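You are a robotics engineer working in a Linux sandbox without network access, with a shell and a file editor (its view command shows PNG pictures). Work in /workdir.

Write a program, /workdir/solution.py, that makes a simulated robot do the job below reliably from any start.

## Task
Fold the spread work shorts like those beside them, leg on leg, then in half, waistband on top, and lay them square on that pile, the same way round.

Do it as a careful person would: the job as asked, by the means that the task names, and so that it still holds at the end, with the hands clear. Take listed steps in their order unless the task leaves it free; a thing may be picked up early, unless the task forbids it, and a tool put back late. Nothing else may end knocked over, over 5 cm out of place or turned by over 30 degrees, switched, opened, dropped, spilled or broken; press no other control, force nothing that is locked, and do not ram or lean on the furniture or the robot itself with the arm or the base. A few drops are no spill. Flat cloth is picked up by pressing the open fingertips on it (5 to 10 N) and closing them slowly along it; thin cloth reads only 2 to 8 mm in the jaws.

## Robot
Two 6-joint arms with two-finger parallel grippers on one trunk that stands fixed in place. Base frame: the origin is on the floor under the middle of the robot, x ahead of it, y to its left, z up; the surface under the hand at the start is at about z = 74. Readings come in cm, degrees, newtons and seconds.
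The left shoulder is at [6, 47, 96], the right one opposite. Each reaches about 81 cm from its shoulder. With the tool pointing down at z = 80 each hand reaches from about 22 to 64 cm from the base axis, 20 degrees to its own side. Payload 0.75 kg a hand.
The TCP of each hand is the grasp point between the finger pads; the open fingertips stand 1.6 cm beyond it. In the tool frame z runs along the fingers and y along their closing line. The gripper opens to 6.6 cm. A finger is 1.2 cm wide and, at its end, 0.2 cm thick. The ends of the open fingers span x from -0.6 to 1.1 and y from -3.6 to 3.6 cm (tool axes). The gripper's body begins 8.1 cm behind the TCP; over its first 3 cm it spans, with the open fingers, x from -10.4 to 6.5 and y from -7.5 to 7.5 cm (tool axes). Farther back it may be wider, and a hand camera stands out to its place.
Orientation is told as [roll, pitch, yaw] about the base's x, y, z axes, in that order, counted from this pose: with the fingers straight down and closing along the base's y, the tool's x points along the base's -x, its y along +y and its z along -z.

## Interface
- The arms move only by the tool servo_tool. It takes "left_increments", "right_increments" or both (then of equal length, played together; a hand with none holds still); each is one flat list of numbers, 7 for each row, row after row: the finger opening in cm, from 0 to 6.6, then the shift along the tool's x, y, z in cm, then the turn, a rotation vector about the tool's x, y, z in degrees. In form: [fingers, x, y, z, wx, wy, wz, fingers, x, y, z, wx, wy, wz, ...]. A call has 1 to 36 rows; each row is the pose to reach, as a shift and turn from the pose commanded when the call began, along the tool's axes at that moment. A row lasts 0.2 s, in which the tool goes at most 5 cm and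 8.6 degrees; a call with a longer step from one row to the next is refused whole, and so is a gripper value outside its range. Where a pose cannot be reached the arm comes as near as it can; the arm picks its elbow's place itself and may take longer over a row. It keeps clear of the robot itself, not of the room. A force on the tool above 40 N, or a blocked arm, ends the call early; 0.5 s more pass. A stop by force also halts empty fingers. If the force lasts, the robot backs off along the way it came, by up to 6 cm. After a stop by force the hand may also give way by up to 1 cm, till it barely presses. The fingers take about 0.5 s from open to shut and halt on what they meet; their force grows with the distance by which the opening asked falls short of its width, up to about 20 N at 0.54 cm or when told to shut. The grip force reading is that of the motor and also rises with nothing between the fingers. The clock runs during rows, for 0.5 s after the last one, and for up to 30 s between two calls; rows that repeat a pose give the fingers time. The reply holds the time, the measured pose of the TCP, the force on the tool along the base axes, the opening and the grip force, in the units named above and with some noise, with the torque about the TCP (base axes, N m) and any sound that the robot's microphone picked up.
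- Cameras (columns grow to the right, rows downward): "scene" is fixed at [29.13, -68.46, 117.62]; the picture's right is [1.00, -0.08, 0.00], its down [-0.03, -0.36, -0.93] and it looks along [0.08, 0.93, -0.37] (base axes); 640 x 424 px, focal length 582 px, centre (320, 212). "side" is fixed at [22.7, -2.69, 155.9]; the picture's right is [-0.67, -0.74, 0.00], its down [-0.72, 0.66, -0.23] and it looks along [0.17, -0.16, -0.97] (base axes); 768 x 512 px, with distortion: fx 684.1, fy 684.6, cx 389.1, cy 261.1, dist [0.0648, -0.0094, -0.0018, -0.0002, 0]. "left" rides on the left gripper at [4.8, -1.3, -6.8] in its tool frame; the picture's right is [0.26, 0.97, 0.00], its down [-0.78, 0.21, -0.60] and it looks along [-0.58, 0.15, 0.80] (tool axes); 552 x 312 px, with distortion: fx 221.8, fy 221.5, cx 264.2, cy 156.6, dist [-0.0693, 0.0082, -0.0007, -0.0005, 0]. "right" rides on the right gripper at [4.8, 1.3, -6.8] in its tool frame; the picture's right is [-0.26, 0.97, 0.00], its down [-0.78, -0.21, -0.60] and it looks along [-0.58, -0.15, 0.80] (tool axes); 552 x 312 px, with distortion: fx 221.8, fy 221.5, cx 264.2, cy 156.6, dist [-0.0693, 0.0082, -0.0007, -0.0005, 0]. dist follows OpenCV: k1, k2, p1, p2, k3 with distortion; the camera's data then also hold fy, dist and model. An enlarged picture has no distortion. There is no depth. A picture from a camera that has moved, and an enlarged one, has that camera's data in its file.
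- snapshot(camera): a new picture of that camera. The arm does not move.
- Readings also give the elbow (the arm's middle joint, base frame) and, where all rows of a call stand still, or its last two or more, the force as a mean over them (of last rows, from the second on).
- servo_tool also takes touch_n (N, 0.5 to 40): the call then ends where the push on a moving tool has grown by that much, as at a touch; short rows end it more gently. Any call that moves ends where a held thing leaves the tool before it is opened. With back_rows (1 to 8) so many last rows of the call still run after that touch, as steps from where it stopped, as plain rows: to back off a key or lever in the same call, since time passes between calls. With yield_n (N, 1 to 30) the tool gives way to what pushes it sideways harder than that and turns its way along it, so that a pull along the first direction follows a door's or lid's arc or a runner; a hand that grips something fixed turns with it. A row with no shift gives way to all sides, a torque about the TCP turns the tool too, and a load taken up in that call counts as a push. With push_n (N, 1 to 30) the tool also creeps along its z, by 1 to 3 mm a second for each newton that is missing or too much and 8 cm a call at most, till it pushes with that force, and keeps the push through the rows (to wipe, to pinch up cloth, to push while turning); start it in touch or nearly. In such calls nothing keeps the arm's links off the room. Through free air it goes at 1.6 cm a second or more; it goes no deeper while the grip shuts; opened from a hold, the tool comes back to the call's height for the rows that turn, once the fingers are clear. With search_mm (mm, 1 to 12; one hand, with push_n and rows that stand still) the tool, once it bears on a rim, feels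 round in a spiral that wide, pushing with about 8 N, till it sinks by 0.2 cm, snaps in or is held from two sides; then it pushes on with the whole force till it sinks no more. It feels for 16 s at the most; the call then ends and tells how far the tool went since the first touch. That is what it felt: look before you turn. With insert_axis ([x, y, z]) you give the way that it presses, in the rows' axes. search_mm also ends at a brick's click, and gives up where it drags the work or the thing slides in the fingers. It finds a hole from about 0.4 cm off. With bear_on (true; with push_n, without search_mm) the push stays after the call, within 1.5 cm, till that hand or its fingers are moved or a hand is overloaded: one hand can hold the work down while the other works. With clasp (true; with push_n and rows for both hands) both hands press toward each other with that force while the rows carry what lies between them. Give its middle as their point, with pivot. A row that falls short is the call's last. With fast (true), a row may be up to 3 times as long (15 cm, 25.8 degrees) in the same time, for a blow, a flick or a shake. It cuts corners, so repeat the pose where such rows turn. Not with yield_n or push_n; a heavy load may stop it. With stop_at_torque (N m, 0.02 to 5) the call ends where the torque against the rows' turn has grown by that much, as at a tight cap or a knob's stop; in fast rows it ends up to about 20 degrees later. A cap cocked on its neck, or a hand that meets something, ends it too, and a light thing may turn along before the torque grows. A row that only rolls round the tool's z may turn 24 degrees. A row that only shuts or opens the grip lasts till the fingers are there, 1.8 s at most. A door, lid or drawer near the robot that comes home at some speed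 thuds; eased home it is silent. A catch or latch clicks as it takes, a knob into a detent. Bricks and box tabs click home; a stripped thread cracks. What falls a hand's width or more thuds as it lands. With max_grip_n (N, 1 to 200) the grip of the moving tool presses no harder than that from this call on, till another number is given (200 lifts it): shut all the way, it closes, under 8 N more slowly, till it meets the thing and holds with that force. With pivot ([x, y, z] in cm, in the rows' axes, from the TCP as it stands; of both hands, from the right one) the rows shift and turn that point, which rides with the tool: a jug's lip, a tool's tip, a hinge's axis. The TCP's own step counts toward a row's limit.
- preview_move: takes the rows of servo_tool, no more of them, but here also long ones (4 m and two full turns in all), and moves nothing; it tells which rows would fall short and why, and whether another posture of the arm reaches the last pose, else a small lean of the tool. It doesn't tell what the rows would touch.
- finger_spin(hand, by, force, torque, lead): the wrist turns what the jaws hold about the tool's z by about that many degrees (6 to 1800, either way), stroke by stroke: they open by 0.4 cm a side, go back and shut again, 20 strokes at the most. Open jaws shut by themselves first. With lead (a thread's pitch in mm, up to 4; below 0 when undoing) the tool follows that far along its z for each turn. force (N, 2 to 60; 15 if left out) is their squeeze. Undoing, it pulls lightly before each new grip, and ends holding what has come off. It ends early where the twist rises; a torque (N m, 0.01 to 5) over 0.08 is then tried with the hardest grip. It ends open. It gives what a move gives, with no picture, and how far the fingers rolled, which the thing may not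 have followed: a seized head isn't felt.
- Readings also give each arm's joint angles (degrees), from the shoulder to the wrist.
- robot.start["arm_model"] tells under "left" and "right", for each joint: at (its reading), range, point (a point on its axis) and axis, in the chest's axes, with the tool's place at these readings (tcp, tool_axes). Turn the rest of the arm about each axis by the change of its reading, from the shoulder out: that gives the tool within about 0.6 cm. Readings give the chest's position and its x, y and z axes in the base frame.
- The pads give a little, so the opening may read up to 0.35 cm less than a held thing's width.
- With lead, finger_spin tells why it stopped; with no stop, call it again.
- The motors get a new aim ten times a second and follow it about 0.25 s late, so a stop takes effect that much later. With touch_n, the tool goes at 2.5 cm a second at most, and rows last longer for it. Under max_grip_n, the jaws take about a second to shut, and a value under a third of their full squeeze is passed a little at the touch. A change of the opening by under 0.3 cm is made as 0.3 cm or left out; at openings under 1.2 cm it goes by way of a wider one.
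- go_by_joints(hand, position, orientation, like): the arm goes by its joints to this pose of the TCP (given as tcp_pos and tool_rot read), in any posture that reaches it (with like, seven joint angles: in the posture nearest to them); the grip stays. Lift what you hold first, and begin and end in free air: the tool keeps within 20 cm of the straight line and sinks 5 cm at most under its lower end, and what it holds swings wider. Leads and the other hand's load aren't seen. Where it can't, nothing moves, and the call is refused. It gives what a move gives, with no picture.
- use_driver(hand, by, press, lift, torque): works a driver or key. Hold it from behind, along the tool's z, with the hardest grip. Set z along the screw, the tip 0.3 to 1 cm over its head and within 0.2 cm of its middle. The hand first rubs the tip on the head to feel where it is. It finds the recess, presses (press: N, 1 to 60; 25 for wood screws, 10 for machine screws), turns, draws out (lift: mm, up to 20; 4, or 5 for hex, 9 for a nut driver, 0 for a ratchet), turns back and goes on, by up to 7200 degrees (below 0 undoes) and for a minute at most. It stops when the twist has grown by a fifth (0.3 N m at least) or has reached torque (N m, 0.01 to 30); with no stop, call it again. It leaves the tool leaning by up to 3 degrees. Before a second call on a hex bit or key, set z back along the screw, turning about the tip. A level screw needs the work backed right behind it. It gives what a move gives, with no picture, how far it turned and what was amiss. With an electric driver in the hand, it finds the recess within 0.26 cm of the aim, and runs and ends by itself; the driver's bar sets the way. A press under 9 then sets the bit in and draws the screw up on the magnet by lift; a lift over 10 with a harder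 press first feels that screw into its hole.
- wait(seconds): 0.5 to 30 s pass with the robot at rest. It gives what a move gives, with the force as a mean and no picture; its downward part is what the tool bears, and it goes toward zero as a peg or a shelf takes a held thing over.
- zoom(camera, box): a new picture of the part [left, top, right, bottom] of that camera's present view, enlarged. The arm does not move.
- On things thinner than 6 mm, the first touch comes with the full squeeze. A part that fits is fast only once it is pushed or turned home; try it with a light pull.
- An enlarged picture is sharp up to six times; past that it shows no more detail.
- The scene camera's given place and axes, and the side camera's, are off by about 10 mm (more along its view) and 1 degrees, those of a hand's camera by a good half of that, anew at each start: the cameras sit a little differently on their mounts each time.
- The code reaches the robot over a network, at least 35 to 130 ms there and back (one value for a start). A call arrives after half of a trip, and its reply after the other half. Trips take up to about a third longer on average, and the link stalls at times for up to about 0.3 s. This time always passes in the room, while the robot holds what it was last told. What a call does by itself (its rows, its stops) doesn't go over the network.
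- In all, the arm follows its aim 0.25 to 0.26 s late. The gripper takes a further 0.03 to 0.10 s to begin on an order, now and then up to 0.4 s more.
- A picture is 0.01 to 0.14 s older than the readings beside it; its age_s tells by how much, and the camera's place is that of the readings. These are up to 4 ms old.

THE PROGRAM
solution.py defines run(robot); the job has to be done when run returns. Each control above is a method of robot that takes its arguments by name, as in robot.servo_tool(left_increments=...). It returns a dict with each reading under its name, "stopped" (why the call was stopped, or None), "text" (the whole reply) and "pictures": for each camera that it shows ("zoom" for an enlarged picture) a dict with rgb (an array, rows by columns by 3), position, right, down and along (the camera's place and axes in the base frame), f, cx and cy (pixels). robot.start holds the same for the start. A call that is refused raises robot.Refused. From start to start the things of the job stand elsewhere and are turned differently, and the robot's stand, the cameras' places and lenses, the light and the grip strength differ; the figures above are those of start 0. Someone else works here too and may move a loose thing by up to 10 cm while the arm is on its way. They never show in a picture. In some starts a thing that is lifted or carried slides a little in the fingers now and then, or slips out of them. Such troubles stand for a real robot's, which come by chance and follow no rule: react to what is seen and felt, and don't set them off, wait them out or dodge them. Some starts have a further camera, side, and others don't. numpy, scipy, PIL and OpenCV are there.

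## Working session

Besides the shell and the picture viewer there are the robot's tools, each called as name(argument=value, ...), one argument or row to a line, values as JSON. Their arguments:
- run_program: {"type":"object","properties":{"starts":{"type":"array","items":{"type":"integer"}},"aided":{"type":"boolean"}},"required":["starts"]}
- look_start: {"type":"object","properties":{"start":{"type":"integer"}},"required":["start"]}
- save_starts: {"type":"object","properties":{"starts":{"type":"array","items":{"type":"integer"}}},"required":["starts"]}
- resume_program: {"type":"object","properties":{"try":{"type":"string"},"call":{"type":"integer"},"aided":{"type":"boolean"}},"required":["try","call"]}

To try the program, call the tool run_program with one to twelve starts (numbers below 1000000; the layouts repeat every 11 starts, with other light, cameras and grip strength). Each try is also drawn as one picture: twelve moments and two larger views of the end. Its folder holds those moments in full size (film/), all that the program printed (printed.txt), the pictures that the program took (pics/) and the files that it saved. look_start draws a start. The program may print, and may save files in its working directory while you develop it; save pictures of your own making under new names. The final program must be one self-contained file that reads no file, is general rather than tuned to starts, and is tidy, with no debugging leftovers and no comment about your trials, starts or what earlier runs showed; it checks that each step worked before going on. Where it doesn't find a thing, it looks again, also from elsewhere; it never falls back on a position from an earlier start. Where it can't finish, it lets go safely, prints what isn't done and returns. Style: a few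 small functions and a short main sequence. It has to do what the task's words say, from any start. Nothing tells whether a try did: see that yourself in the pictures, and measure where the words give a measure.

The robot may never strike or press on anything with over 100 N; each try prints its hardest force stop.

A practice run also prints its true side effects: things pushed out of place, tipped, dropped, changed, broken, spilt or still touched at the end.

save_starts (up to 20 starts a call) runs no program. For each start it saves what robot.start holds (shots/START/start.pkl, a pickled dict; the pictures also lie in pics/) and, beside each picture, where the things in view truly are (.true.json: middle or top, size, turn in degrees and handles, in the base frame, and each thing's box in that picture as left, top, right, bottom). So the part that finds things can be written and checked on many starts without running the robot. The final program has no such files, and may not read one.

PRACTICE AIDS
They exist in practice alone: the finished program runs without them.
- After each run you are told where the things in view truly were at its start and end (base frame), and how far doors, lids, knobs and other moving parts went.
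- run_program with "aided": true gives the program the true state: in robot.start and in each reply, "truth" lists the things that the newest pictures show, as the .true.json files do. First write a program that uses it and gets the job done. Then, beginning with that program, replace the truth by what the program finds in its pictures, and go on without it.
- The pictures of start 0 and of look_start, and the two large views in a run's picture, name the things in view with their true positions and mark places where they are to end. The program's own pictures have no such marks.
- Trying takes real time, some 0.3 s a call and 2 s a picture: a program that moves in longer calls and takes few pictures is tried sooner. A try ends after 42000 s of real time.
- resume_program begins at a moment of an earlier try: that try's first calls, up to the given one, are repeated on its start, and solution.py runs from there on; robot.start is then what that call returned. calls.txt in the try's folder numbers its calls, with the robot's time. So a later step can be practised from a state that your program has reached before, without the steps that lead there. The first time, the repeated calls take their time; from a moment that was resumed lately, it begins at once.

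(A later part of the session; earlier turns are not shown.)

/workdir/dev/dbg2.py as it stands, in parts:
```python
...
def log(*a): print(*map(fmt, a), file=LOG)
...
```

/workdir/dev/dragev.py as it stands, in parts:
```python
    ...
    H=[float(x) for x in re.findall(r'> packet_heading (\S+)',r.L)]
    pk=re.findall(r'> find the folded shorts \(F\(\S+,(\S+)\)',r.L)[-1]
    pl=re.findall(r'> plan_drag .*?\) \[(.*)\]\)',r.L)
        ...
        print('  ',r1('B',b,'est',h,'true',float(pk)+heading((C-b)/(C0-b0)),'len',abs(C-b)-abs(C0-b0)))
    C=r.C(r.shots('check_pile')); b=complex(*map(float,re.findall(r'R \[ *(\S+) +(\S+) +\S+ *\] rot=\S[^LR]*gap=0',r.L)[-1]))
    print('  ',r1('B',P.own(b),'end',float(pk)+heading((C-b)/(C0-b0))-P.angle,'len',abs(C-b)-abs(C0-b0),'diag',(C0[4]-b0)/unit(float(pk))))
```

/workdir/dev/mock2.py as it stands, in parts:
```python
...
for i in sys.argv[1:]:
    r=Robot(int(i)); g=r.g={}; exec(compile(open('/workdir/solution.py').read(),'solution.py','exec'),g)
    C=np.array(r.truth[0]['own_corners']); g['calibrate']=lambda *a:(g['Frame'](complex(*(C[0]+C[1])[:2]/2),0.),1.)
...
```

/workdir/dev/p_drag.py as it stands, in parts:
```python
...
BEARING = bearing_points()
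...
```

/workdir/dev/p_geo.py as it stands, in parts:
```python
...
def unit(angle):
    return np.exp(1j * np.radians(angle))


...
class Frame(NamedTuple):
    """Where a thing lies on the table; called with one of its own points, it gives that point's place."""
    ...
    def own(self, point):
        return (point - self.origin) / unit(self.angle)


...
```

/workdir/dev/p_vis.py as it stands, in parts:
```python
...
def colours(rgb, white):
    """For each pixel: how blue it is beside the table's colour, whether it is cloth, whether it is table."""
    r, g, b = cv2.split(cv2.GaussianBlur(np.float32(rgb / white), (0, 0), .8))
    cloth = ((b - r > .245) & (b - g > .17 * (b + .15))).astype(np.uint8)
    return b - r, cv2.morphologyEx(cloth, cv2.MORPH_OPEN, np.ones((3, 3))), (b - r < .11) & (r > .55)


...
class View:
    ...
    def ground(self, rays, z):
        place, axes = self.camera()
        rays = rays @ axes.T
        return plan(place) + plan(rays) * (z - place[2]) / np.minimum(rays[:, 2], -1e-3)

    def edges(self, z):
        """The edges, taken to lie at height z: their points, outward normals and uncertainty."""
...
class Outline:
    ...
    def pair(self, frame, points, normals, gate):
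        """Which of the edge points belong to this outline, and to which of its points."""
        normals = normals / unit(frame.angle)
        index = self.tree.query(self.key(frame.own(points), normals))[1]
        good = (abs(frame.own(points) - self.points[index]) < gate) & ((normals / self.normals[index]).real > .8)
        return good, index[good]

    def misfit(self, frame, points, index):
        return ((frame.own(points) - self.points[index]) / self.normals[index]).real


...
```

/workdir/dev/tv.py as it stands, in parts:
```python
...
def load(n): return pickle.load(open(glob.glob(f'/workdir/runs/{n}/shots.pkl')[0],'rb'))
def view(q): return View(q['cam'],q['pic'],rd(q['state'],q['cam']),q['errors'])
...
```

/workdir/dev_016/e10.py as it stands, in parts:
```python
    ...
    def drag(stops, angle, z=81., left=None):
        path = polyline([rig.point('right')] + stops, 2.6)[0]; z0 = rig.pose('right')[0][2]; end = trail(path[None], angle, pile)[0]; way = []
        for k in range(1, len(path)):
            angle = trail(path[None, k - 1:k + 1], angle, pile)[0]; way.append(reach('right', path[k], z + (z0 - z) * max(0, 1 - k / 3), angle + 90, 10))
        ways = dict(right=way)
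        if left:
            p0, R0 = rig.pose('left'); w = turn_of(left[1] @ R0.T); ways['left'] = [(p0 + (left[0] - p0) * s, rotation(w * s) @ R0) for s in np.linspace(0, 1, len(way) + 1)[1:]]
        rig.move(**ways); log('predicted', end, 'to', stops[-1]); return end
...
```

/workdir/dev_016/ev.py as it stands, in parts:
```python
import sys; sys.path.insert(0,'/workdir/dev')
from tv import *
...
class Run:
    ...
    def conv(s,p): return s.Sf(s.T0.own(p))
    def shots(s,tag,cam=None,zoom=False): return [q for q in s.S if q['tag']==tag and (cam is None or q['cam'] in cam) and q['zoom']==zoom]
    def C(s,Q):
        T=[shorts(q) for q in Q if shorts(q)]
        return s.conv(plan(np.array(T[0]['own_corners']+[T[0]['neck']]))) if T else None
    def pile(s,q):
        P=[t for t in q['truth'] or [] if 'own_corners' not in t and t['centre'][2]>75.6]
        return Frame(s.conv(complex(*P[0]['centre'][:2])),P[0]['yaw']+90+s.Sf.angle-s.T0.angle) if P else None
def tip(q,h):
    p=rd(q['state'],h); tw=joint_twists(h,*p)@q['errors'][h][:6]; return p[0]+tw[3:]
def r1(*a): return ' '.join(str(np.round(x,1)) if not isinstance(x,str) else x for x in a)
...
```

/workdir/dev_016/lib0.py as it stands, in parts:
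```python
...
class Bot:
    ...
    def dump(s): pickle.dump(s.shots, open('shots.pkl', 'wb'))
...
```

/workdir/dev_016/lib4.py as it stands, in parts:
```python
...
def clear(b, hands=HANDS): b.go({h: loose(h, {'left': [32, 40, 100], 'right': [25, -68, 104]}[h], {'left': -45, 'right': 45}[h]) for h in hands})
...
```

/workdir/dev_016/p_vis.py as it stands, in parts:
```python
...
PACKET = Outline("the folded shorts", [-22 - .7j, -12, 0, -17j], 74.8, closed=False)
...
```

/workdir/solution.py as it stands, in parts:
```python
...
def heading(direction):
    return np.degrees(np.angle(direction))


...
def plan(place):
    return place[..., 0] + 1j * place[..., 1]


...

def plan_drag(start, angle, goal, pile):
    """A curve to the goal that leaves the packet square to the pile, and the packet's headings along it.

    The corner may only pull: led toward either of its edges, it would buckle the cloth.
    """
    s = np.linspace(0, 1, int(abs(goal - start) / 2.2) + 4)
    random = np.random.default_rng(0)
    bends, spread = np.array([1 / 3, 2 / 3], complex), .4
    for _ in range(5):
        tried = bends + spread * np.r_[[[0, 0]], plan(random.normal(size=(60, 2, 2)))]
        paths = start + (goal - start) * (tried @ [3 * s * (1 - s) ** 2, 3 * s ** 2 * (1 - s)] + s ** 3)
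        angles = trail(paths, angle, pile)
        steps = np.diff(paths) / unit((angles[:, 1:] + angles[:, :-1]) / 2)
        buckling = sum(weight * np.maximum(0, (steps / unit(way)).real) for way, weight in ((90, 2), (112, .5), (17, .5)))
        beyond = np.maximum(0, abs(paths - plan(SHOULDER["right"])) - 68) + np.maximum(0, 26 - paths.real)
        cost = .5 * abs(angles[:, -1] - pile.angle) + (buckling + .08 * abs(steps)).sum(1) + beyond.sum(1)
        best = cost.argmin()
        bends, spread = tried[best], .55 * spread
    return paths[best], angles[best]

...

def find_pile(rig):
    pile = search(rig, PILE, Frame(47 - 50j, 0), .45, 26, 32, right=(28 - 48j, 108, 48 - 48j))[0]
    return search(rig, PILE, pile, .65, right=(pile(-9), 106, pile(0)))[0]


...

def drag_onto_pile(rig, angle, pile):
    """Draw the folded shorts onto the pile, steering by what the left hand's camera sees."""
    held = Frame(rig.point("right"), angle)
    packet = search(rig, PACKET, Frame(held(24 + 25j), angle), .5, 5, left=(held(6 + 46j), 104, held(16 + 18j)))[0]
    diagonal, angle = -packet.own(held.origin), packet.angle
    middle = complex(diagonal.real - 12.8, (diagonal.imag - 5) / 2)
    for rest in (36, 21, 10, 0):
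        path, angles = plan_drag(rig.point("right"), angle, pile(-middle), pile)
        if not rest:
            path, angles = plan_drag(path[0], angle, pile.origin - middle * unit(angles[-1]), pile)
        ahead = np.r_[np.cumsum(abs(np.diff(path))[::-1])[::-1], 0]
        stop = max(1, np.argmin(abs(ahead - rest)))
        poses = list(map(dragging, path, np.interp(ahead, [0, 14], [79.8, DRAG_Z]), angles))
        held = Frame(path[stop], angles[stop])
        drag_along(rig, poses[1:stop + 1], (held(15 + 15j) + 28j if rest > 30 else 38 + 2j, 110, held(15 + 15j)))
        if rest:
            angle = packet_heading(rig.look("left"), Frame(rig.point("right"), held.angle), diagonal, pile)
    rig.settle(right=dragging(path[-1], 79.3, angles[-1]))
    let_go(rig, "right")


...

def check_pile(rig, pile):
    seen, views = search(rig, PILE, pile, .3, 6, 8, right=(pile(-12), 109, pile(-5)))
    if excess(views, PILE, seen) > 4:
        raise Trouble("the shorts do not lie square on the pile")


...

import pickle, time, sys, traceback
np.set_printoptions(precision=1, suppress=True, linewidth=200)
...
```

```bash
cd /workdir; cat > dev/dragdata.py <<'E'
# dragdata.py run-prefixes -> dev/drag.pkl : legs (name,k,path,true angle before,after,pile,planned angles)
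import sys; sys.path.insert(0,'/workdir/dev')
from ev import *
import os
D=[]
for pre in sys.argv[1:]:
  for d in sorted(glob.glob(f'/workdir/runs/{pre}_start*')):
    n=os.path.basename(d); r=Run(n); Q=r.shots('drag_onto_pile',['left'])
    if not Q or not r.shots('check_pile'): continue
    g={}; src=open(d+'/solution.py').read(); exec(src[:src.index('import pickle, time')],g)
    P=r.pile(r.shots('find_pile')[0]); m=re.findall(r'> find_pile F\(\((\S+)\),(\S+)\)',r.L) or re.findall(r'> find the pile \(F\(\((\S+)\),(\S+)\)',r.L)[1:2]; Pe=g['Frame'](complex(m[0][0]),float(m[0][1]))
    pk=float(re.findall(r'> find the folded shorts \(F\(\S+,(\S+)\)',r.L)[-1])
    pl=re.findall(r'> plan_drag \(\[(.*?)\] \[(.*?)\]\)',r.L)
    def ends(a,conv):
        w=[x.strip('()') for x in (a.split('..') if '..' in a else re.findall(r'\S+? *[+-]\S+? *j',a) if 'j' in a else a.split())]
        return conv(w[0].replace(' ','')),conv(w[-1].replace(' ',''))
    pl=[(*ends(a,complex),*ends(b,float)) for a,b in pl]; pl=pl[:3]+pl[-1:]
    C0=r.C(Q[:1]); B=[plan(tip(q,'right')) for q in Q]
    B.append(complex(*map(float,re.findall(r'R \[ *(\S+) +(\S+) +\S+ *\] rot=\S[^LR]*gap=0',r.L)[-1])))
    Cs=[r.C([q]) for q in Q]+[r.C(r.shots('check_pile'))]
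    if any(c is None for c in Cs) or len(B)!=5: print('skip',n); continue
    A=[pk+heading((C-b)/(C0-B[0]))[[2,3,4,4]].mean() for C,b in zip(Cs,B)]
    for k in range(4):
        path,ang=g['plan_drag'](B[k],pl[k][2],pl[k][1],Pe); stop=np.argmin(abs(path-B[k+1])) if k<3 else len(path)-1
        p=path[:stop+1]; off=B[k+1]-p[-1]; p=p+off*np.linspace(0,1,len(p))
        D.append((n,k,p,A[k],A[k+1],P,ang[:stop+1])); print(n,k,r1('off',off,'a',A[k],A[k+1],'plan',ang[0],ang[stop],ang[-1],pl[k][3],'miss',A[k+1]-A[k]-ang[stop]+ang[0]))
pickle.dump([(n,k,p,a,b,(P.origin,P.angle),an) for n,k,p,a,b,P,an in D],open('/workdir/dev/drag.pkl','wb'))
E
python3 dev/dragdata.py 016 017
```

```text
016_start0 0 off (-0.5-0.2j) a 7.9 48.8 plan 7.9 54.6 -3.9 -3.9 miss -5.8
016_start0 1 off (-0.6-1j) a 48.8 27.7 plan 54.6 35.6 -3.9 -3.9 miss -2.1
016_start0 2 off (0.2+0.2j) a 27.7 6.9 plan 28.3 8.6 -3.9 -3.9 miss -1.1
016_start0 3 off (-0.1+0.1j) a 6.9 -8.0 plan 4.9 -7.7 -7.7 -7.6 miss -2.3
016_start10 0 off (-0.8-0.9j) a 8.5 36.2 plan 8.5 39.6 -8.7 -8.7 miss -3.4
016_start10 1 off (0.3+0.3j) a 36.2 19.9 plan 34.9 21.8 -8.7 -8.6 miss -3.1
016_start10 2 off (-0.1+0.1j) a 19.9 -0.4 plan 18.8 1.3 -8.7 -8.6 miss -2.9
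016_start10 3 off (0.1+0.5j) a -0.4 -12.4 plan -3.2 -12.4 -12.4 -12.4 miss -2.8
016_start2 0 off (-1.1-0.6j) a 7.2 47.7 plan 7.2 52.4 -14.8 -14.7 miss -4.7
016_start2 1 off (-0.6-0.7j) a 47.7 22.3 plan 54.5 29.8 -14.8 -14.8 miss -0.6
016_start2 2 off -0.1j a 22.3 -0.6 plan 21.8 0.7 -14.8 -14.8 miss -1.8
016_start2 3 off (-0.3-0.1j) a -0.6 -18.7 plan -3.3 -19.2 -19.2 -19.0 miss -2.2
016_start29 0 off (0.1-0.3j) a 4.6 53.3 plan 4.6 55.4 -18.8 -18.8 miss -2.1
016_start29 1 off (0.2+0.1j) a 53.3 21.6 plan 62.4 27.3 -18.7 -18.7 miss 3.3
016_start29 2 off (-0+0j) a 21.6 -2.4 plan 19.8 -3.3 -18.7 -18.8 miss -0.8
016_start29 3 off (-0.3+0j) a -2.4 -20.3 plan -5.8 -21.5 -21.5 -21.6 miss -2.2
016_start4 0 off (-0.2-0.4j) a 7.6 46.3 plan 7.6 49.9 1.9 1.9 miss -3.6
016_start4 1 off (0.7+1j) a 46.3 35.1 plan 53.4 39.8 1.9 1.9 miss 2.4
016_start4 2 off (0.5+0.3j) a 35.1 6.7 plan 34.7 10.8 1.9 1.8 miss -4.5
016_start4 3 off (-0.1-0.1j) a 6.7 -7.4 plan 2.5 -7.5 -7.5 -7.7 miss -4.0
016_start5 0 off (0.1-0.1j) a 6.0 52.4 plan 6.0 55.5 -15.6 -15.7 miss -3.1
016_start5 1 off (0.4+0.9j) a 52.4 26.9 plan 47.4 23.9 -15.7 -15.7 miss -2.0
016_start5 2 off (-0.1-0.2j) a 26.9 5.7 plan 25.9 4.5 -15.4 -15.5 miss 0.2
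016_start5 3 off (-0.3-0.1j) a 5.7 -12.6 plan 2.9 -15.7 -15.7 -15.7 miss 0.3
016_start7 0 off (-0.3+0j) a 5.9 48.9 plan 5.9 54.7 -18.4 -18.4 miss -5.8
016_start7 1 off (-0.3-0j) a 48.9 17.7 plan 56.8 25.0 -18.5 -18.7 miss 0.6
016_start7 2 off (0.3-0.1j) a 17.7 -6.9 plan 16.1 -6.5 -18.6 -18.6 miss -2.0
016_start7 3 off (0.1+0j) a -6.9 -22.6 plan -10.8 -23.3 -23.3 -23.4 miss -3.2
016_start8 0 off (-0.6+0.1j) a 6.2 42.4 plan 6.2 42.8 0.7 0.7 miss -0.4
016_start8 1 off (-0.3-0.8j) a 42.4 36.0 plan 48.3 33.9 0.7 0.7 miss 8.1
016_start8 2 off (0.1+0.1j) a 36.0 23.0 plan 43.2 20.8 1.1 1.1 miss 9.4
016_start8 3 off (-0.1+0j) a 23.0 14.0 plan 30.8 14.1 14.1 13.9 miss 7.8
016_start9 0 off (0.9-1j) a 11.4 44.5 plan 11.4 42.1 -7.8 -7.9 miss 2.5
016_start9 1 off (-0.5-0.6j) a 44.5 28.0 plan 45.5 29.0 -7.9 -7.7 miss -0.0
016_start9 2 off (0.1+0j) a 28.0 7.9 plan 27.6 7.1 -7.8 -7.8 miss 0.4
016_start9 3 off 0j a 7.9 -6.2 plan 7.1 -8.0 -8.0 -7.9 miss 1.0
017_start10 0 off (-0.1+0.6j) a 8.6 41.1 plan 8.6 42.2 -8.6 -8.7 miss -1.1
017_start10 1 off (-0.5-0.8j) a 41.1 25.7 plan 39.7 26.4 -8.7 -8.7 miss -2.1
017_start10 2 off (-0.4-0j) a 25.7 6.8 plan 25.5 6.7 -8.7 -8.7 miss -0.1
017_start10 3 off (-0.4+0j) a 6.8 -7.1 plan 5.6 -8.7 -8.7 -8.7 miss 0.4
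017_start11 0 off 0.7j a 7.6 52.9 plan 7.6 55.1 -3.9 -3.9 miss -2.1
017_start11 1 off (-0.5-0.8j) a 52.9 29.1 plan 48.6 29.3 -4.2 -4.2 miss -4.6
017_start11 2 off (-0.1+0j) a 29.1 10.6 plan 28.7 10.0 -4.2 -4.2 miss 0.2
017_start11 3 off (-0.1+0j) a 10.6 -2.5 plan 9.0 -4.8 -4.8 -4.8 miss 0.7
017_start12 0 off (-0.2+0.4j) a 3.5 47.0 plan 3.5 51.2 14.4 14.4 miss -4.2
017_start12 1 off (0.1+0.6j) a 47.0 40.2 plan 53.7 46.7 14.3 14.3 miss 0.2
017_start12 2 off (-0.6-0.4j) a 40.2 16.9 plan 39.7 22.5 14.3 14.2 miss -6.0
017_start12 3 off -0.2j a 16.9 7.4 plan 16.5 11.5 11.5 11.4 miss -4.5
017_start13 0 off (-0.3+0.5j) a 8.0 49.1 plan 8.0 54.6 -14.5 -14.4 miss -5.5
017_start13 1 off (0.3+0.2j) a 49.1 26.1 plan 47.1 27.9 -14.5 -14.4 miss -3.8
017_start13 2 off (-0.4+0.3j) a 26.1 -1.1 plan 25.8 3.4 -14.6 -14.6 miss -4.8
017_start13 3 off (-0.2-0.1j) a -1.1 -19.6 plan -2.6 -17.7 -17.7 -17.7 miss -3.3
017_start14 0 off (-0.1+0.6j) a 7.8 32.1 plan 7.8 38.0 12.3 12.3 miss -5.9
017_start14 1 off (0.2+0.7j) a 32.1 24.9 plan 27.5 32.8 12.3 12.3 miss -12.5
017_start14 2 off (0.1-0.4j) a 24.9 19.0 plan 32.7 27.6 12.3 12.3 miss -0.8
017_start14 3 off 0.1j a 19.0 3.1 plan 26.9 10.8 10.8 10.8 miss 0.1
017_start15 0 off (-0.4-0.1j) a 8.4 47.5 plan 8.4 50.9 1.7 1.8 miss -3.4
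017_start15 1 off (0.3+0.6j) a 47.5 36.3 plan 51.3 37.2 1.8 1.7 miss 2.8
017_start15 2 off (-0.6-0.2j) a 36.3 13.5 plan 36.2 15.1 1.8 1.8 miss -1.7
017_start15 3 off (-0.2-0.1j) a 13.5 1.4 plan 14.2 2.0 2.0 2.0 miss 0.1
017_start16 0 off (-0.2+0.5j) a 12.7 58.0 plan 12.7 58.2 -15.4 -15.4 miss -0.2
017_start16 1 off (0.4+0.8j) a 58.0 33.6 plan 57.7 27.5 -15.4 -15.3 miss 5.8
017_start16 2 off (-0.1+0.2j) a 33.6 12.4 plan 34.0 9.2 -14.7 -14.9 miss 3.6
017_start16 3 off (-0.3-0.1j) a 12.4 -6.8 plan 11.6 -10.9 -10.9 -11.0 miss 3.3
017_start17 0 off (-0.4+0.4j) a 12.0 37.4 plan 12.0 40.5 5.1 5.1 miss -3.0
017_start17 1 off (0.3+0.1j) a 37.4 30.6 plan 34.9 32.1 5.2 5.2 miss -4.1
017_start17 2 off (-0+0.1j) a 30.6 14.4 plan 29.6 13.3 5.2 5.2 miss 0.1
017_start17 3 off (-0.1-0.1j) a 14.4 7.4 plan 12.3 5.2 5.2 5.1 miss 0.1
017_start18 0 off (-0.3+0.8j) a 8.7 53.8 plan 8.7 56.1 -18.6 -18.6 miss -2.3
017_start18 1 off (-0.6-0j) a 53.8 24.4 plan 50.6 25.6 -18.6 -18.6 miss -4.4
017_start18 2 off (0.1+0.1j) a 24.4 -0.3 plan 24.0 0.0 -18.6 -18.6 miss -0.7
017_start18 3 off (-0.1-0.1j) a -0.3 -19.7 plan -3.2 -21.4 -21.4 -21.4 miss -1.2
017_start19 0 off (1-0.2j) a 13.9 45.7 plan 13.9 43.9 0.4 0.3 miss 1.8
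017_start19 1 off (0.6+0.7j) a 45.7 33.9 plan 45.9 31.2 0.2 0.2 miss 2.8
017_start19 2 off (-0.2+0.2j) a 33.9 17.2 plan 33.7 14.1 0.2 0.3 miss 3.0
017_start19 3 off (-0.1+0.1j) a 17.2 6.9 plan 15.3 2.5 2.5 2.4 miss 2.5
017_start8 0 off (-0.1+0.9j) a 9.6 41.7 plan 9.6 44.3 0.5 0.7 miss -2.6
017_start8 1 off (0.6+0.1j) a 41.7 26.7 plan 41.1 28.4 0.6 0.7 miss -2.3
017_start8 2 off (0.2+0.5j) a 26.7 9.3 plan 28.9 11.4 0.6 0.6 miss 0.2
017_start8 3 off (-0.2-0.2j) a 9.3 -0.4 plan 9.9 0.3 0.3 0.3 miss -0.1
017_start9 0 off (-0.2+0.2j) a 7.6 39.6 plan 7.6 43.6 -7.8 -7.7 miss -4.0
017_start9 1 off (-0.7-0.5j) a 39.6 21.1 plan 39.6 25.6 -7.6 -7.7 miss -4.4
017_start9 2 off (0.3+0.6j) a 21.1 2.9 plan 20.1 3.4 -7.7 -7.7 miss -1.5
017_start9 3 off (-0.1-0.2j) a 2.9 -7.5 plan 0.5 -9.1 -9.1 -9.0 miss -0.9
```

```bash
cd /workdir; cat > dev/drag4.py <<'E'
import sys; sys.path.insert(0,'/workdir/dev')
from ev import *
exec(open('/workdir/dev/p_drag.py').read())
D=[(n,k,p,a,b,Frame(*P),an) for n,k,p,a,b,P,an in pickle.load(open('/workdir/dev/drag.pkl','rb'))]
DG={}
for n,k,p,*_ in D:
    if k==0:
        m=re.findall(r'> find the folded shorts \(F\(\((\S+)\),(\S+)\)',open(f'/workdir/runs/{n}/log.txt').read())[-1]; DG[n]=-Frame(complex(m[0]),float(m[1])).own(p[0])
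def trail2(paths,angle,pile,dg,x):
    r0,ratio,sx,sy,margin,gx,gy,soft,bump=x
    d=dg-(24.5+24j); Bp=BEARING+complex(sx+gx*d.real,sy+gy*d.imag)
    angles=np.full(len(paths),float(angle)); load=1+np.tanh((abs(Bp)-r0)/3)
    for here,there in zip(paths.T[:-1],paths.T[1:]):
        move,turn=(there-here)[:,None],np.zeros(len(paths))
        for _ in range(6):
            arms=Bp*unit(angles+np.degrees(turn)/2)[:,None]; over=pile.own(arms+(here+there)[:,None]/2)
            on=(1+np.tanh((13.9+margin-abs(over.real))/soft))*(1+np.tanh((15.9+margin-abs(over.imag))/soft))/4
            drag=load*(1+ratio*on+bump*4*on*(1-on))/(abs(move+1j*turn[:,None]*arms)+.05*abs(move)+1e-6)
            turn=-(drag*(move/(1j*arms)).real*abs(arms)**2).sum(1)/(drag*abs(arms)**2).sum(1)
        angles+=np.degrees(turn)
    return angles
if __name__=='__main__':
    D=[d for d in D if d[0]!='016_start8']
    res=lambda x:np.array([d[4]-trail2(d[2][None],d[3],d[5],DG[d[0]],x)[0] for d in D])
    x0=np.array([8.4,8,0,0,2.9,0,0,2,0]); R0=res(x0).reshape(-1,4); print(R0.mean(0),R0.std(0))
    for pri in ([3,4,2,2,2,1e-3,1e-3,1e-3,1e-3],[3,4,2,2,2,1,1,1e-3,1e-3],[3,4,2,2,2,1,1,1,4]):
        x=least_squares(lambda x:np.r_[res(x)*np.tile([.4,.7,1,1],len(D)//4),(x-x0)/pri],x0,loss='soft_l1',f_scale=2,x_scale=pri).x; R=res(x).reshape(-1,4); print(np.round(x,2).tolist(),R.mean(0),R.std(0))
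    for d,r,r0 in zip(D[::4],R,R0): print(d[0],r1(DG[d[0]],r,r0))
    print(np.round(np.corrcoef(R.T),2).tolist())
E
python3 dev/drag4.py
```

```text
[-2.8 -2.3 -1.  -0.2] [1.8 2.9 2.4 2.1]
[18.51, 7.48, -2.86, -2.61, 1.53, 0.0, 0.0, 2.0, 0.0] [ 0.3 -0.3  0.4 -0.2] [1.8 2.2 2.4 1.5]
[19.51, 2.26, -5.0, -4.4, 1.89, 0.55, 0.43, 2.0, -0.0] [ 0.3 -0.3  0.1  0. ] [1.6 1.6 1.5 1.2]
[17.48, 6.18, -3.09, -2.94, 1.41, 0.71, 0.63, 4.03, -0.16] [ 0.3 -0.3  0.1  0. ] [1.5 1.7 1.5 1.2]
016_start0 (25.3+25.6j) [-0.3 -2.1 -0.7 -0.6] [-5.2 -4.7 -1.9 -1.2]
016_start10 (25.7+25.6j) [ 0.7 -0.7 -1.1 -0.8] [-2.5 -2.9 -2.2 -1.1]
016_start2 (24+24.5j) [ 0.8 -0.3 -0.6  0. ] [-3.  -3.6 -1.9 -0.9]
016_start29 (22.3+23.9j) [4.3 3.  0.3 1.9] [-2.1 -2.6 -0.5 -0.5]
016_start4 (22.3+25j) [ 2.2  1.9 -0.2  0.4] [-3.6 -4.1 -5.5 -2.7]
016_start5 (26.1+26.3j) [ 0.1 -1.2  1.8  1. ] [-3.3 -0.1  0.7  1.6]
016_start7 (26.1+25.9j) [-2.8 -4.  -2.6 -1.7] [-5.7 -3.9 -2.3 -1.8]
016_start9 (26.5+24.5j) [ 2.  -0.1 -0.1 -0. ] [0.8 0.2 0.2 1.3]
017_start10 (26+23.2j) [-0.9 -0.7  0.3 -0.2] [-0.8 -0.2  0.8  1.6]
017_start11 (25.8+25j) [0.6 0.5 1.3 1. ] [-2.3 -0.4  0.5  1.5]
017_start12 (24.1+25.3j) [ 0.3 -0.7 -1.9 -2.2] [-3.7 -4.7 -4.7 -4.6]
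017_start13 (23.6+24j) [-0.9 -0.2 -1.2 -0.6] [-5.1 -3.3 -3.5 -2.7]
017_start14 (25.3+24.7j) [-2.4 -3.  -1.8 -2. ] [ -5.7 -10.1  -5.1  -2.8]
017_start15 (25.5+25j) [0.2 0.3 0.5 0.3] [-2.7 -0.9 -0.5  0.1]
017_start16 (26.2+25.3j) [1.4 3.2 4.  2.6] [-0.5  4.6  3.7  3.9]
017_start17 (26.4+25.4j) [ 0.4 -0.   0.9  0.8] [-2.3 -3.   0.7  1. ]
017_start18 (25+23.9j) [-0.2 -0.5  0.7 -0.7] [-2.5 -1.1 -0.6 -0.4]
017_start19 (26.9+24j) [-0.1  1.3  2.1  1.3] [0.5 1.2 3.5 3.4]
017_start8 (25+23.5j) [-0.6 -1.2  0.1 -0.3] [-2.5 -3.2 -1.2 -0.4]
017_start9 (25.3+25.3j) [ 0.2 -0.8  0.4  0.7] [-3.7 -3.4 -1.1 -0.1]
[[1.0, 0.82, 0.39, 0.64], [0.82, 1.0, 0.67, 0.79], [0.39, 0.67, 1.0, 0.87], [0.64, 0.79, 0.87, 1.0]]
```

```bash
cd /workdir
for s in 8 9 10 11 12 13 14 15 16 17 18 19; do echo -n "$s "; grep RESULT runs/017_start$s/log.txt | cut -c8-230; done; python3 - <<'E'
import sys; sys.path.insert(0,'/workdir/dev')
from ev import *
r=Run('017_start9'); q=r.shots('check_pile')[0]
for t in q['truth']: print(t)
E
```

```text
8 F((43.8-64.2j),1.0) [ 3.3-14.j   5.4-15.1j 13.6 -2.7j 11.1 -4.7j 12.5+13.4j] rect [-13.4-14.7j   5.4-15.1j  12.5+14.7j -13.9+14.1j] [78.1 77.6 78.3 79.5] mid (-2.4+1.2j) top 80.8
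9 F((43.6-47.4j),-7.0) [ 3.7-13.8j  6.1-13.9j 13.2 -1.8j 11.4 -3.8j 12. +14.9j] rect [  6.1-13.9j  11.7+15.6j -14.8+14.1j -13.1-14.1j] [78.  77.9 78.4 77.8] mid (-2.6+1.8j) top 80.5
10 F((40.9-44.2j),-9.0) [ 2.4-12.1j  5.1-13.4j 13.2 -2.4j 11.4 -3.4j 12.3+15.1j] rect [  5.1-13.4j  12.3+15.6j -14.3+16.1j -14.5-12.4j] [77.6 78.6 78.8 78.2] mid (-2.9+2.7j) top 80.9
11 F((53.7-60.1j),-5.0) [ 3.7-12.5j  5.9-13.8j 13.4 -1.9j 10.8 -3.5j 11.7+15.2j] rect [  5.9-13.8j  11.8+15.9j -15.2+14.5j -13.2-13.7j] [77.7 78.8 80.6 77.6] mid (-3+2j) top 81.2
12 F((55.5-39.9j),15.0) [ 2.6-15.4j  4.8-16.3j 14.7 -4.2j 13.1 -6.3j 15.1+12.3j] rect [-13.5-14.j    4.8-16.3j  15. +13.2j -11.2+14.j ] [79.7 77.4 78.8 80.5] mid (-1.2+0.5j) top 81.5
13 F((49.2-42.5j),-15.0) [ 4.8-15.2j  5.3-15.6j 15.5 -2.7j 12.6 -6.5j 14.8+12.1j] rect [  5.3-15.6j  14.8+14.j  -11.1+14.9j -12.1-14.j ] [78.5 78.8 79.3 78.8] mid (-0.8+1.1j) top 81.5
14 F((41.8-58.3j),12.0) [ 3.3-16.2j  5.4-17.6j 14.8 -6.j  12.  -8.1j 15.5+10.j ] rect [-13.4-14.9j   5.4-17.6j  15.5+11.5j -11.3+12.8j] [78.4 76.4 77.9 79.8] mid (-0.9-0.5j) top 80.9
15 F((52-43.3j),1.0) [ 3.4-12.8j  5.7-14.1j 13.7 -1.6j 11.7 -4.3j 12.5+14.5j] rect [-13.1-14.3j   5.7-14.1j  12.5+15.8j -13.8+15.3j] [79.3 77.4 78.2 79.1] mid (-2.7+1.9j) top 80.8
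16 F((54-48.7j),-15.0) [ 2.3-15.4j  3.3-15.4j 13.7 +3.9j 11.  -0.5j  9.7+17.3j] rect [  3.3-15.4j   9.3+19.1j -15.3+14.5j -13.9-15.j ] [78.  76.5 78.2 79.7] mid (-3.5+2.5j) top 80.6
17 F((41.3-52.9j),4.0) [ 1.3-14.7j  1.3-16.6j 13.6 +0.1j 10.5 -3.3j 10.9+14.9j] rect [-14.9-14.6j   1.3-16.6j  11.1+16.7j -15.3+13.9j] [79.2 78.1 78.  78.7] mid (-3.7+1.8j) top 81.0
18 F((49.7-45.9j),-19.0) [ 4. -15.7j  5.2-15.8j 13.7 -2.5j 10.5 -4.7j 12.3+13.5j] rect [  5.2-15.8j  12.4+15.j  -13.3+13.5j -14.5-13.1j] [77.9 78.4 79.3 79.6] mid (-2.4+1.1j) top 81.0
19 F((43.8-64.2j),1.0) [ 0.7 -6.j   0.9-16.j  13.5 +2.4j 10.3 -0.8j 10.6+16.9j] rect [-15.6-11.1j   0.9-16.j   10.3+18.4j -14.2+14.8j] [79.7 76.9 77.3 79.6] mid (-3.6+2.9j) top 81.4
{'name': 'blue work shorts', 'centre': [41.2, -45.3, 78.2], 'corners': [[48.0, -61.9, 78.0], [57.1, -33.3, 77.9], [30.6, -31.6, 78.4], [28.9, -59.8, 77.8]], 'top_z': 80.5, 'own_corners': [[45.6, -61.5, 77.4], [48.0, -61.9, 78.0], [56.5, -50.8, 77.4], [54.4, -52.6, 79.5]], 'lies_open': 0.31, 'neck': [57.3, -34.1, 79.4]}
{'name': 'folded blue shorts', 'centre': [43.6, -47.4, 76.4], 'size': [31.7, 27.8, 1.6], 'yaw': -97.0, 'tilt': 0, 'foot_top_z': [75.6, 77.2]}
{'name': 'folded blue shorts', 'centre': [41.8, -46.6, 74.8], 'size': [31.7, 27.8, 1.6], 'yaw': -100.0, 'tilt': 0, 'foot_top_z': [73.7, 75.8]}
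```

```bash
cd /workdir; cat > dev/drag5.py <<'E'
import sys; sys.path.insert(0,'/workdir/dev')
from drag4 import *
D=[d for d in D if d[0]!='016_start8']
X=[]
for n in sorted({d[0] for d in D}):
    r=Run(n); Q=r.shots('drag_onto_pile',['left']); m=re.findall(r'> find_pile F\(\((\S+)\),(\S+)\)',r.L) or re.findall(r'> find the pile \(F\(\((\S+)\),(\S+)\)',r.L)[1:2]; Pe=Frame(complex(m[0][0]),float(m[0][1]))
    for d,q in zip([d for d in D if d[0]==n],Q[1:]): X.append((view(q),plan(tip(q,'right')),DG[n],Pe,d[4],d[6][-1]))
def est(view,b,dg,pile,guess,z=74.8,clear=(16,18),shr=(0,),rise=0,ramp=6,w=1.2):
    points,normals,doubt=view.edges(z)
    dist=np.maximum(abs(pile.own(points).real)-14,abs(pile.own(points).imag)-16)
    keep=(doubt<.8)&((abs(pile.own(points).real)>clear[0])|(abs(pile.own(points).imag)>clear[1]))
    points=view.ground(view.rays,z+rise*np.clip(1-dist/ramp,0,1))
    angles=guess+np.arange(-20,20.1,.5); sc=[]
    for a in angles:
        s=[]
        for k in shr:
            f=Frame(b+dg*(1-k/34)*unit(a),a); g,i=PACKET.pair(f,points[keep],normals[keep],3); s.append(np.exp(-(PACKET.misfit(f,points[keep][g],i)/w)**2).sum())
        sc.append(max(s))
    return angles[np.argmax(sc-.01*(angles-guess)**2)],max(sc)
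for k in [{},dict(shr=(.6,)),dict(shr=(-.5,0,.5,1,1.5,2)),dict(rise=3),dict(rise=3,ramp=9),dict(rise=3,ramp=9,shr=(.6,)),dict(rise=3,ramp=9,shr=(-.5,0,.5,1,1.5,2)),dict(z=75.5,shr=(-.5,0,.5,1,1.5,2)),dict(z=75.5)]:
    R=np.array([est(v,b,dg,p,g,**k) for v,b,dg,p,t,g in X]); E=(R[:,0]-[x[4] for x in X]).reshape(-1,3); print(k,E.mean(0),E.std(0),R[:,1].reshape(-1,3).min(0))
E
python3 dev/drag5.py
```

```text
{} [ 0.7 -0.5 -2. ] [4.3 1.  1.1] [12.2 25.8 10.5]
{'shr': (0.6,)} [ 0.3  0.4 -1.7] [2.6 0.8 1.3] [13.6 30.8 10.4]
{'shr': (-0.5, 0, 0.5, 1, 1.5, 2)} [ 1.4  0.5 -1.8] [1.6 0.8 1.3] [23.8 30.6 10.5]
{'rise': 3} [ 0.7 -0.3 -1.1] [4.3 1.1 1.1] [12.2 25.8 10.7]
{'rise': 3, 'ramp': 9} [ 0.7 -0.1  0.7] [4.3 1.1 1.1] [12.2 25.8 11. ]
{'rise': 3, 'ramp': 9, 'shr': (0.6,)} [-0.2  0.5  1.5] [2.  0.9 1. ] [13.6 33.8 13.4]
{'rise': 3, 'ramp': 9, 'shr': (-0.5, 0, 0.5, 1, 1.5, 2)} [1.4 0.7 1. ] [1.6 0.8 0.9] [24.6 33.9 13.4]
{'z': 75.5, 'shr': (-0.5, 0, 0.5, 1, 1.5, 2)} [1.6 1.9 0.2] [1.5 0.8 1.2] [23.9 33.6 10.7]
{'z': 75.5} [ 0.7  1.4 -0.1] [2.9 1.  1.2] [13.4 29.  10.1]
```

```bash
cd /workdir; for d in runs/016_start* runs/017_start*; do echo "$(basename $d): $(grep -A5 'find the hem' $d/log.txt | grep -oP 'L \[[^\]]*\] rot=\[[^\]]*\] F=\[[^\]]*\] gap=\S+' | sed -n '2,4p' | sed -E 's/rot=\[[^]]*\] //; s/ +/ /g' | tr '\n' '|') $(grep -m1 'find the hem' $d/log.txt | cut -c31-) $(grep -m1 'lay_hem_over left' $d/log.txt | cut -c23-36)"; done; cat dev/legs.py; python3 dev/legs.py 017 8 9 10 11 12 13 14 15 16 17 18 19
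```

```text
016_start0: L [49.7 50.3 75.3] F=[-8 -1 2] gap=3.14|L [50.4 50.1 74.2] F=[ 5 4 10] gap=0.33|L [49.3 49.1 77.3] F=[ 6 0 -4] gap=0.23|  (F((26.1+32.6j),-49.6) 0.9)  [50. +53.3j 2
016_start1:   
016_start10: L [48.9 49.4 75.2] F=[-7 -1 4] gap=3.16|L [49.9 48.9 74.2] F=[ 4 4 11] gap=0.39|L [48.8 48. 77.1] F=[ 4 1 -6] gap=0.32|  (F((25.5+31.7j),-50.1) 0.9)  [49.9+52.1j 2
016_start2: L [50.2 48.3 75.3] F=[-8 0 4] gap=3.19|L [51.2 47.6 74. ] F=[ 6 4 10] gap=0.52|L [50.3 46.4 77. ] F=[ 9 1 -5] gap=0.31|  (F((26.1+31.4j),-52.4) 0.9)  [51.2+51.j  2
016_start29: L [48.5 49.1 75.4] F=[-8 1 3] gap=3.94|L [49.5 47.9 74.3] F=[ 5 4 13] gap=0.45|L [48.2 46.9 77.1] F=[ 1 1 -5] gap=0.43|  (F((26.2+30.2j),-46.0) 0.9)  [49.6+52.1j 2
016_start3:   
016_start4: L [50.3 49.6 75.4] F=[-10 0 3] gap=4.0|L [51.4 48.7 74.2] F=[ 6 5 12] gap=0.35|L [50.2 47.5 76.8] F=[ 4 -1 -6] gap=0.34|  (F((27.9+30.9j),-46.7) 0.9)  [51.3+52.6j 2
016_start5: L [49.2 49.4 75.3] F=[-9 0 3] gap=3.18|L [50.3 48.6 74. ] F=[ 6 4 12] gap=0.21|L [49.3 47.5 77.1] F=[ 6 1 -6] gap=0.21|  (F((26.3+31.1j),-48.8) 0.9)  [50.2+52.j  2
016_start6:   
016_start7: L [49.3 49.8 75.2] F=[-9 0 2] gap=3.18|L [50.2 49.4 74.4] F=[ 5 4 11] gap=0.27|L [49.2 48.5 77.4] F=[ 3 1 -6] gap=0.24|  (F((26.1+31.8j),-49.3) 0.9)  [50.7+52.3j 2
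016_start8: L [49.1 50.7 75.5] F=[-9 0 3] gap=3.2|L [49.7 50.5 74.3] F=[ 5 4 11] gap=0.43|L [48.7 49.4 77.3] F=[ 5 1 -5] gap=0.2|  (F((25.5+33j),-49.6) 0.9)  [49.5+53.4j 2
016_start9: L [49. 47. 75.2] F=[-8 -1 3] gap=3.2|L [49.9 46.6 74.3] F=[ 4 4 11] gap=0.43|L [48.8 45.6 77.3] F=[ 4 0 -4] gap=0.2|  (F((25.2+29.8j),-51.1) 0.9)  [50.2+49.7j 2
017_start10: L [48.4 49.6 75.2] F=[-8 0 3] gap=3.2|L [49.7 49. 74.2] F=[ 1 4 11] gap=0.39|L [48.5 48.3 77.1] F=[ 1 0 -5] gap=0.39|  (F((26.2+30.6j),-46.8) 0.9)  [49.3+52.4j 2
017_start11: L [47.2 49.9 75.2] F=[-7 -1 4] gap=4.18|L [48.7 48.7 74.2] F=[ 3 5 13] gap=0.43|L [47.7 47.5 77.1] F=[ 8 -1 -6] gap=0.4|  (F((26.4+30.1j),-43.2) 0.9)  [47.9+53.4j 2
017_start12: L [50.4 49.7 75.3] F=[-8 -1 3] gap=4.21|L [51.3 49.3 74.1] F=[ 4 5 14] gap=0.55|L [50.2 48.1 76.7] F=[ 6 1 -5] gap=0.44|  (F((27.8+31.8j),-47.6) 0.9)  [51.4+53.3j 2
017_start13: L [51.4 49.5 75.2] F=[-10 -1 2] gap=3.2|L [52.4 48.9 74.1] F=[ 7 4 10] gap=0.32|L [51.2 47.8 77.1] F=[10 1 -6] gap=0.31|  (F((27.7+31.9j),-50.5) 0.9)  [52.2+52.2j 2
017_start14: L [48.1 49.9 75.3] F=[-8 0 3] gap=4.19|L [49.3 49. 74.2] F=[ 4 6 12] gap=0.47|L [48.1 47.9 76.9] F=[ 2 1 -5] gap=0.43|  (F((26.5+30.7j),-44.9) 0.9)  [49. +53.4j 2
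017_start15: L [51.8 48.4 75.3] F=[-10 -1 3] gap=3.19|L [52.5 47.7 73.9] F=[ 1 3 10] gap=0.38|L [51.8 46.8 76.8] F=[10 -1 -5] gap=0.38|  (F((28.4+30.4j),-49.4) 0.9)  [52.3+51.3j 2
017_start16: L [49. 50.4 75.3] F=[-9 0 2] gap=4.2|L [50.3 49.3 74.1] F=[ 4 4 12] gap=0.6|L [49.4 48.1 77. ] F=[11 2 -5] gap=0.31|  (F((27.4+31.1j),-44.8) 0.9)  [49.6+53.7j 2
017_start17: L [47.7 49.3 75.4] F=[-8 -1 3] gap=4.2|L [48.7 48.7 73.9] F=[ 1 4 12] gap=0.62|L [47.7 47.7 77. ] F=[ 5 1 -5] gap=0.32|  (F((26+30.4j),-44.8) 0.9)  [48.3+53.j  2
017_start18: L [49.4 50.5 75.3] F=[-7 1 2] gap=4.16|L [50.5 49. 74.3] F=[ 3 4 13] gap=0.57|L [49.4 47.8 77.1] F=[ 4 1 -6] gap=0.31|  (F((27.1+31.7j),-46.7) 0.9)  [50.2+53.6j 2
017_start19: L [47.3 51.6 75.3] F=[-8 -1 2] gap=4.2|L [48.5 50.7 74.5] F=[ 4 5 12] gap=0.55|L [47.2 49.4 77.5] F=[-2 2 -4] gap=0.23|  (F((26.5+31.5j),-42.3) 0.9)  [48.1+54.6j 2
017_start8: L [49.3 51.5 75.5] F=[-9 0 2] gap=4.21|L [50.3 51.1 74.3] F=[ 4 5 13] gap=0.78|L [49.1 49.6 77. ] F=[ 4 0 -6] gap=0.31|  (F((27.6+32.5j),-44.6) 0.9)  [49.6+54.9j 2
017_start9: L [48. 49.1 75.2] F=[-8 -1 3] gap=4.19|L [49.3 48.4 74.2] F=[ 5 5 13] gap=0.4|L [47.8 47.2 76.9] F=[ 3 0 -6] gap=0.38|  (F((25.6+31j),-47.4) 0.9)  [49.4+52.4j 2
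import sys; sys.path.insert(0,'/workdir/dev')
from ev import *
ims=[]
for s in sys.argv[2:]:
    r=Run(f'{sys.argv[1]}_start{s}')
    Q=r.shots('check_leg_on_leg'); C=r.C(Q)
    F=Frame(C[1]+31.7j*unit(heading(C[3]*0+C[2]-C[1])-14.04),heading(C[2]-C[1])-14.04)
    print(s,r1(F.origin,F.angle,'dH',F.own(C[0])-F.own(C[1]),'dW',F.own(C[3])-F.own(C[2]),'N',F.own(C[4])), shorts(Q[0])['top_z'])
    for q in Q[:2]:
        im,f=topview(view(q),F,(-4,52,-36,6),7.5,75)
        cv2.polylines(im,[np.array([f(F(p)) for p in HALF.conj()])],True,(255,0,0),1)
        for p in (19.3-4.3j,19.3-25.8j): cv2.line(im,f(F(p-3.3)),f(F(p+3.3)),(255,255,0),1)
        cv2.putText(im,s,(4,14),0,.5,(255,0,0),1); ims.append(im)
sheet(ims,'/workdir/view/s.png',6,315)
8 (23.8+27.4j) 1.1 dH (1.1+1.6j) dW (-2.9-1.3j) N (47.3-3.2j) 77.2
9 (23.7+28.2j) -1.9 dH (1.7+1.5j) dW (-2.3-0.4j) N (47.5-1.8j) 77.3
10 (23.9+27.5j) -0.6 dH (0.8+2.1j) dW (-1.6+0.7j) N (47.6-0.9j) 76.6
11 (23.9+27.9j) 0.4 dH (2.7+2.9j) dW (-2.1-0.3j) N (47.8-1.4j) 77.2
12 (24.9+27.9j) -0.3 dH (2.4+2.8j) dW (-1.6-0.4j) N (47.7-1.5j) 77.2
13 (23.4+27.4j) -0.9 dH (-0.6+0.8j) dW (-2.7-2.6j) N (47.4-3.8j) 76.9
14 (24+27.9j) -0.8 dH (2+2.3j) dW (-2.1-0.5j) N (47.7-2.1j) 77.6
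15 (24.3+27.2j) -1.0 dH (0.9+1.8j) dW (-1.2-1j) N (47.7-2j) 77.2
16 (23.3+27j) 0.9 dH (0.9+1.9j) dW (-3.2-2.3j) N (47.3-4.6j) 76.8
17 (23.1+27.4j) -0.4 dH (-0+1.1j) dW (-3-2.6j) N (47.2-4.1j) 76.8
18 (23.6+27.4j) -0.1 dH (0.5+0.6j) dW (-3.3-1.4j) N (47.1-3.2j) 77.2
19 (23.1+26.5j) 2.2 dH (1+4j) dW (-3.5-1.5j) N (47.4-3.9j) 78.1
```

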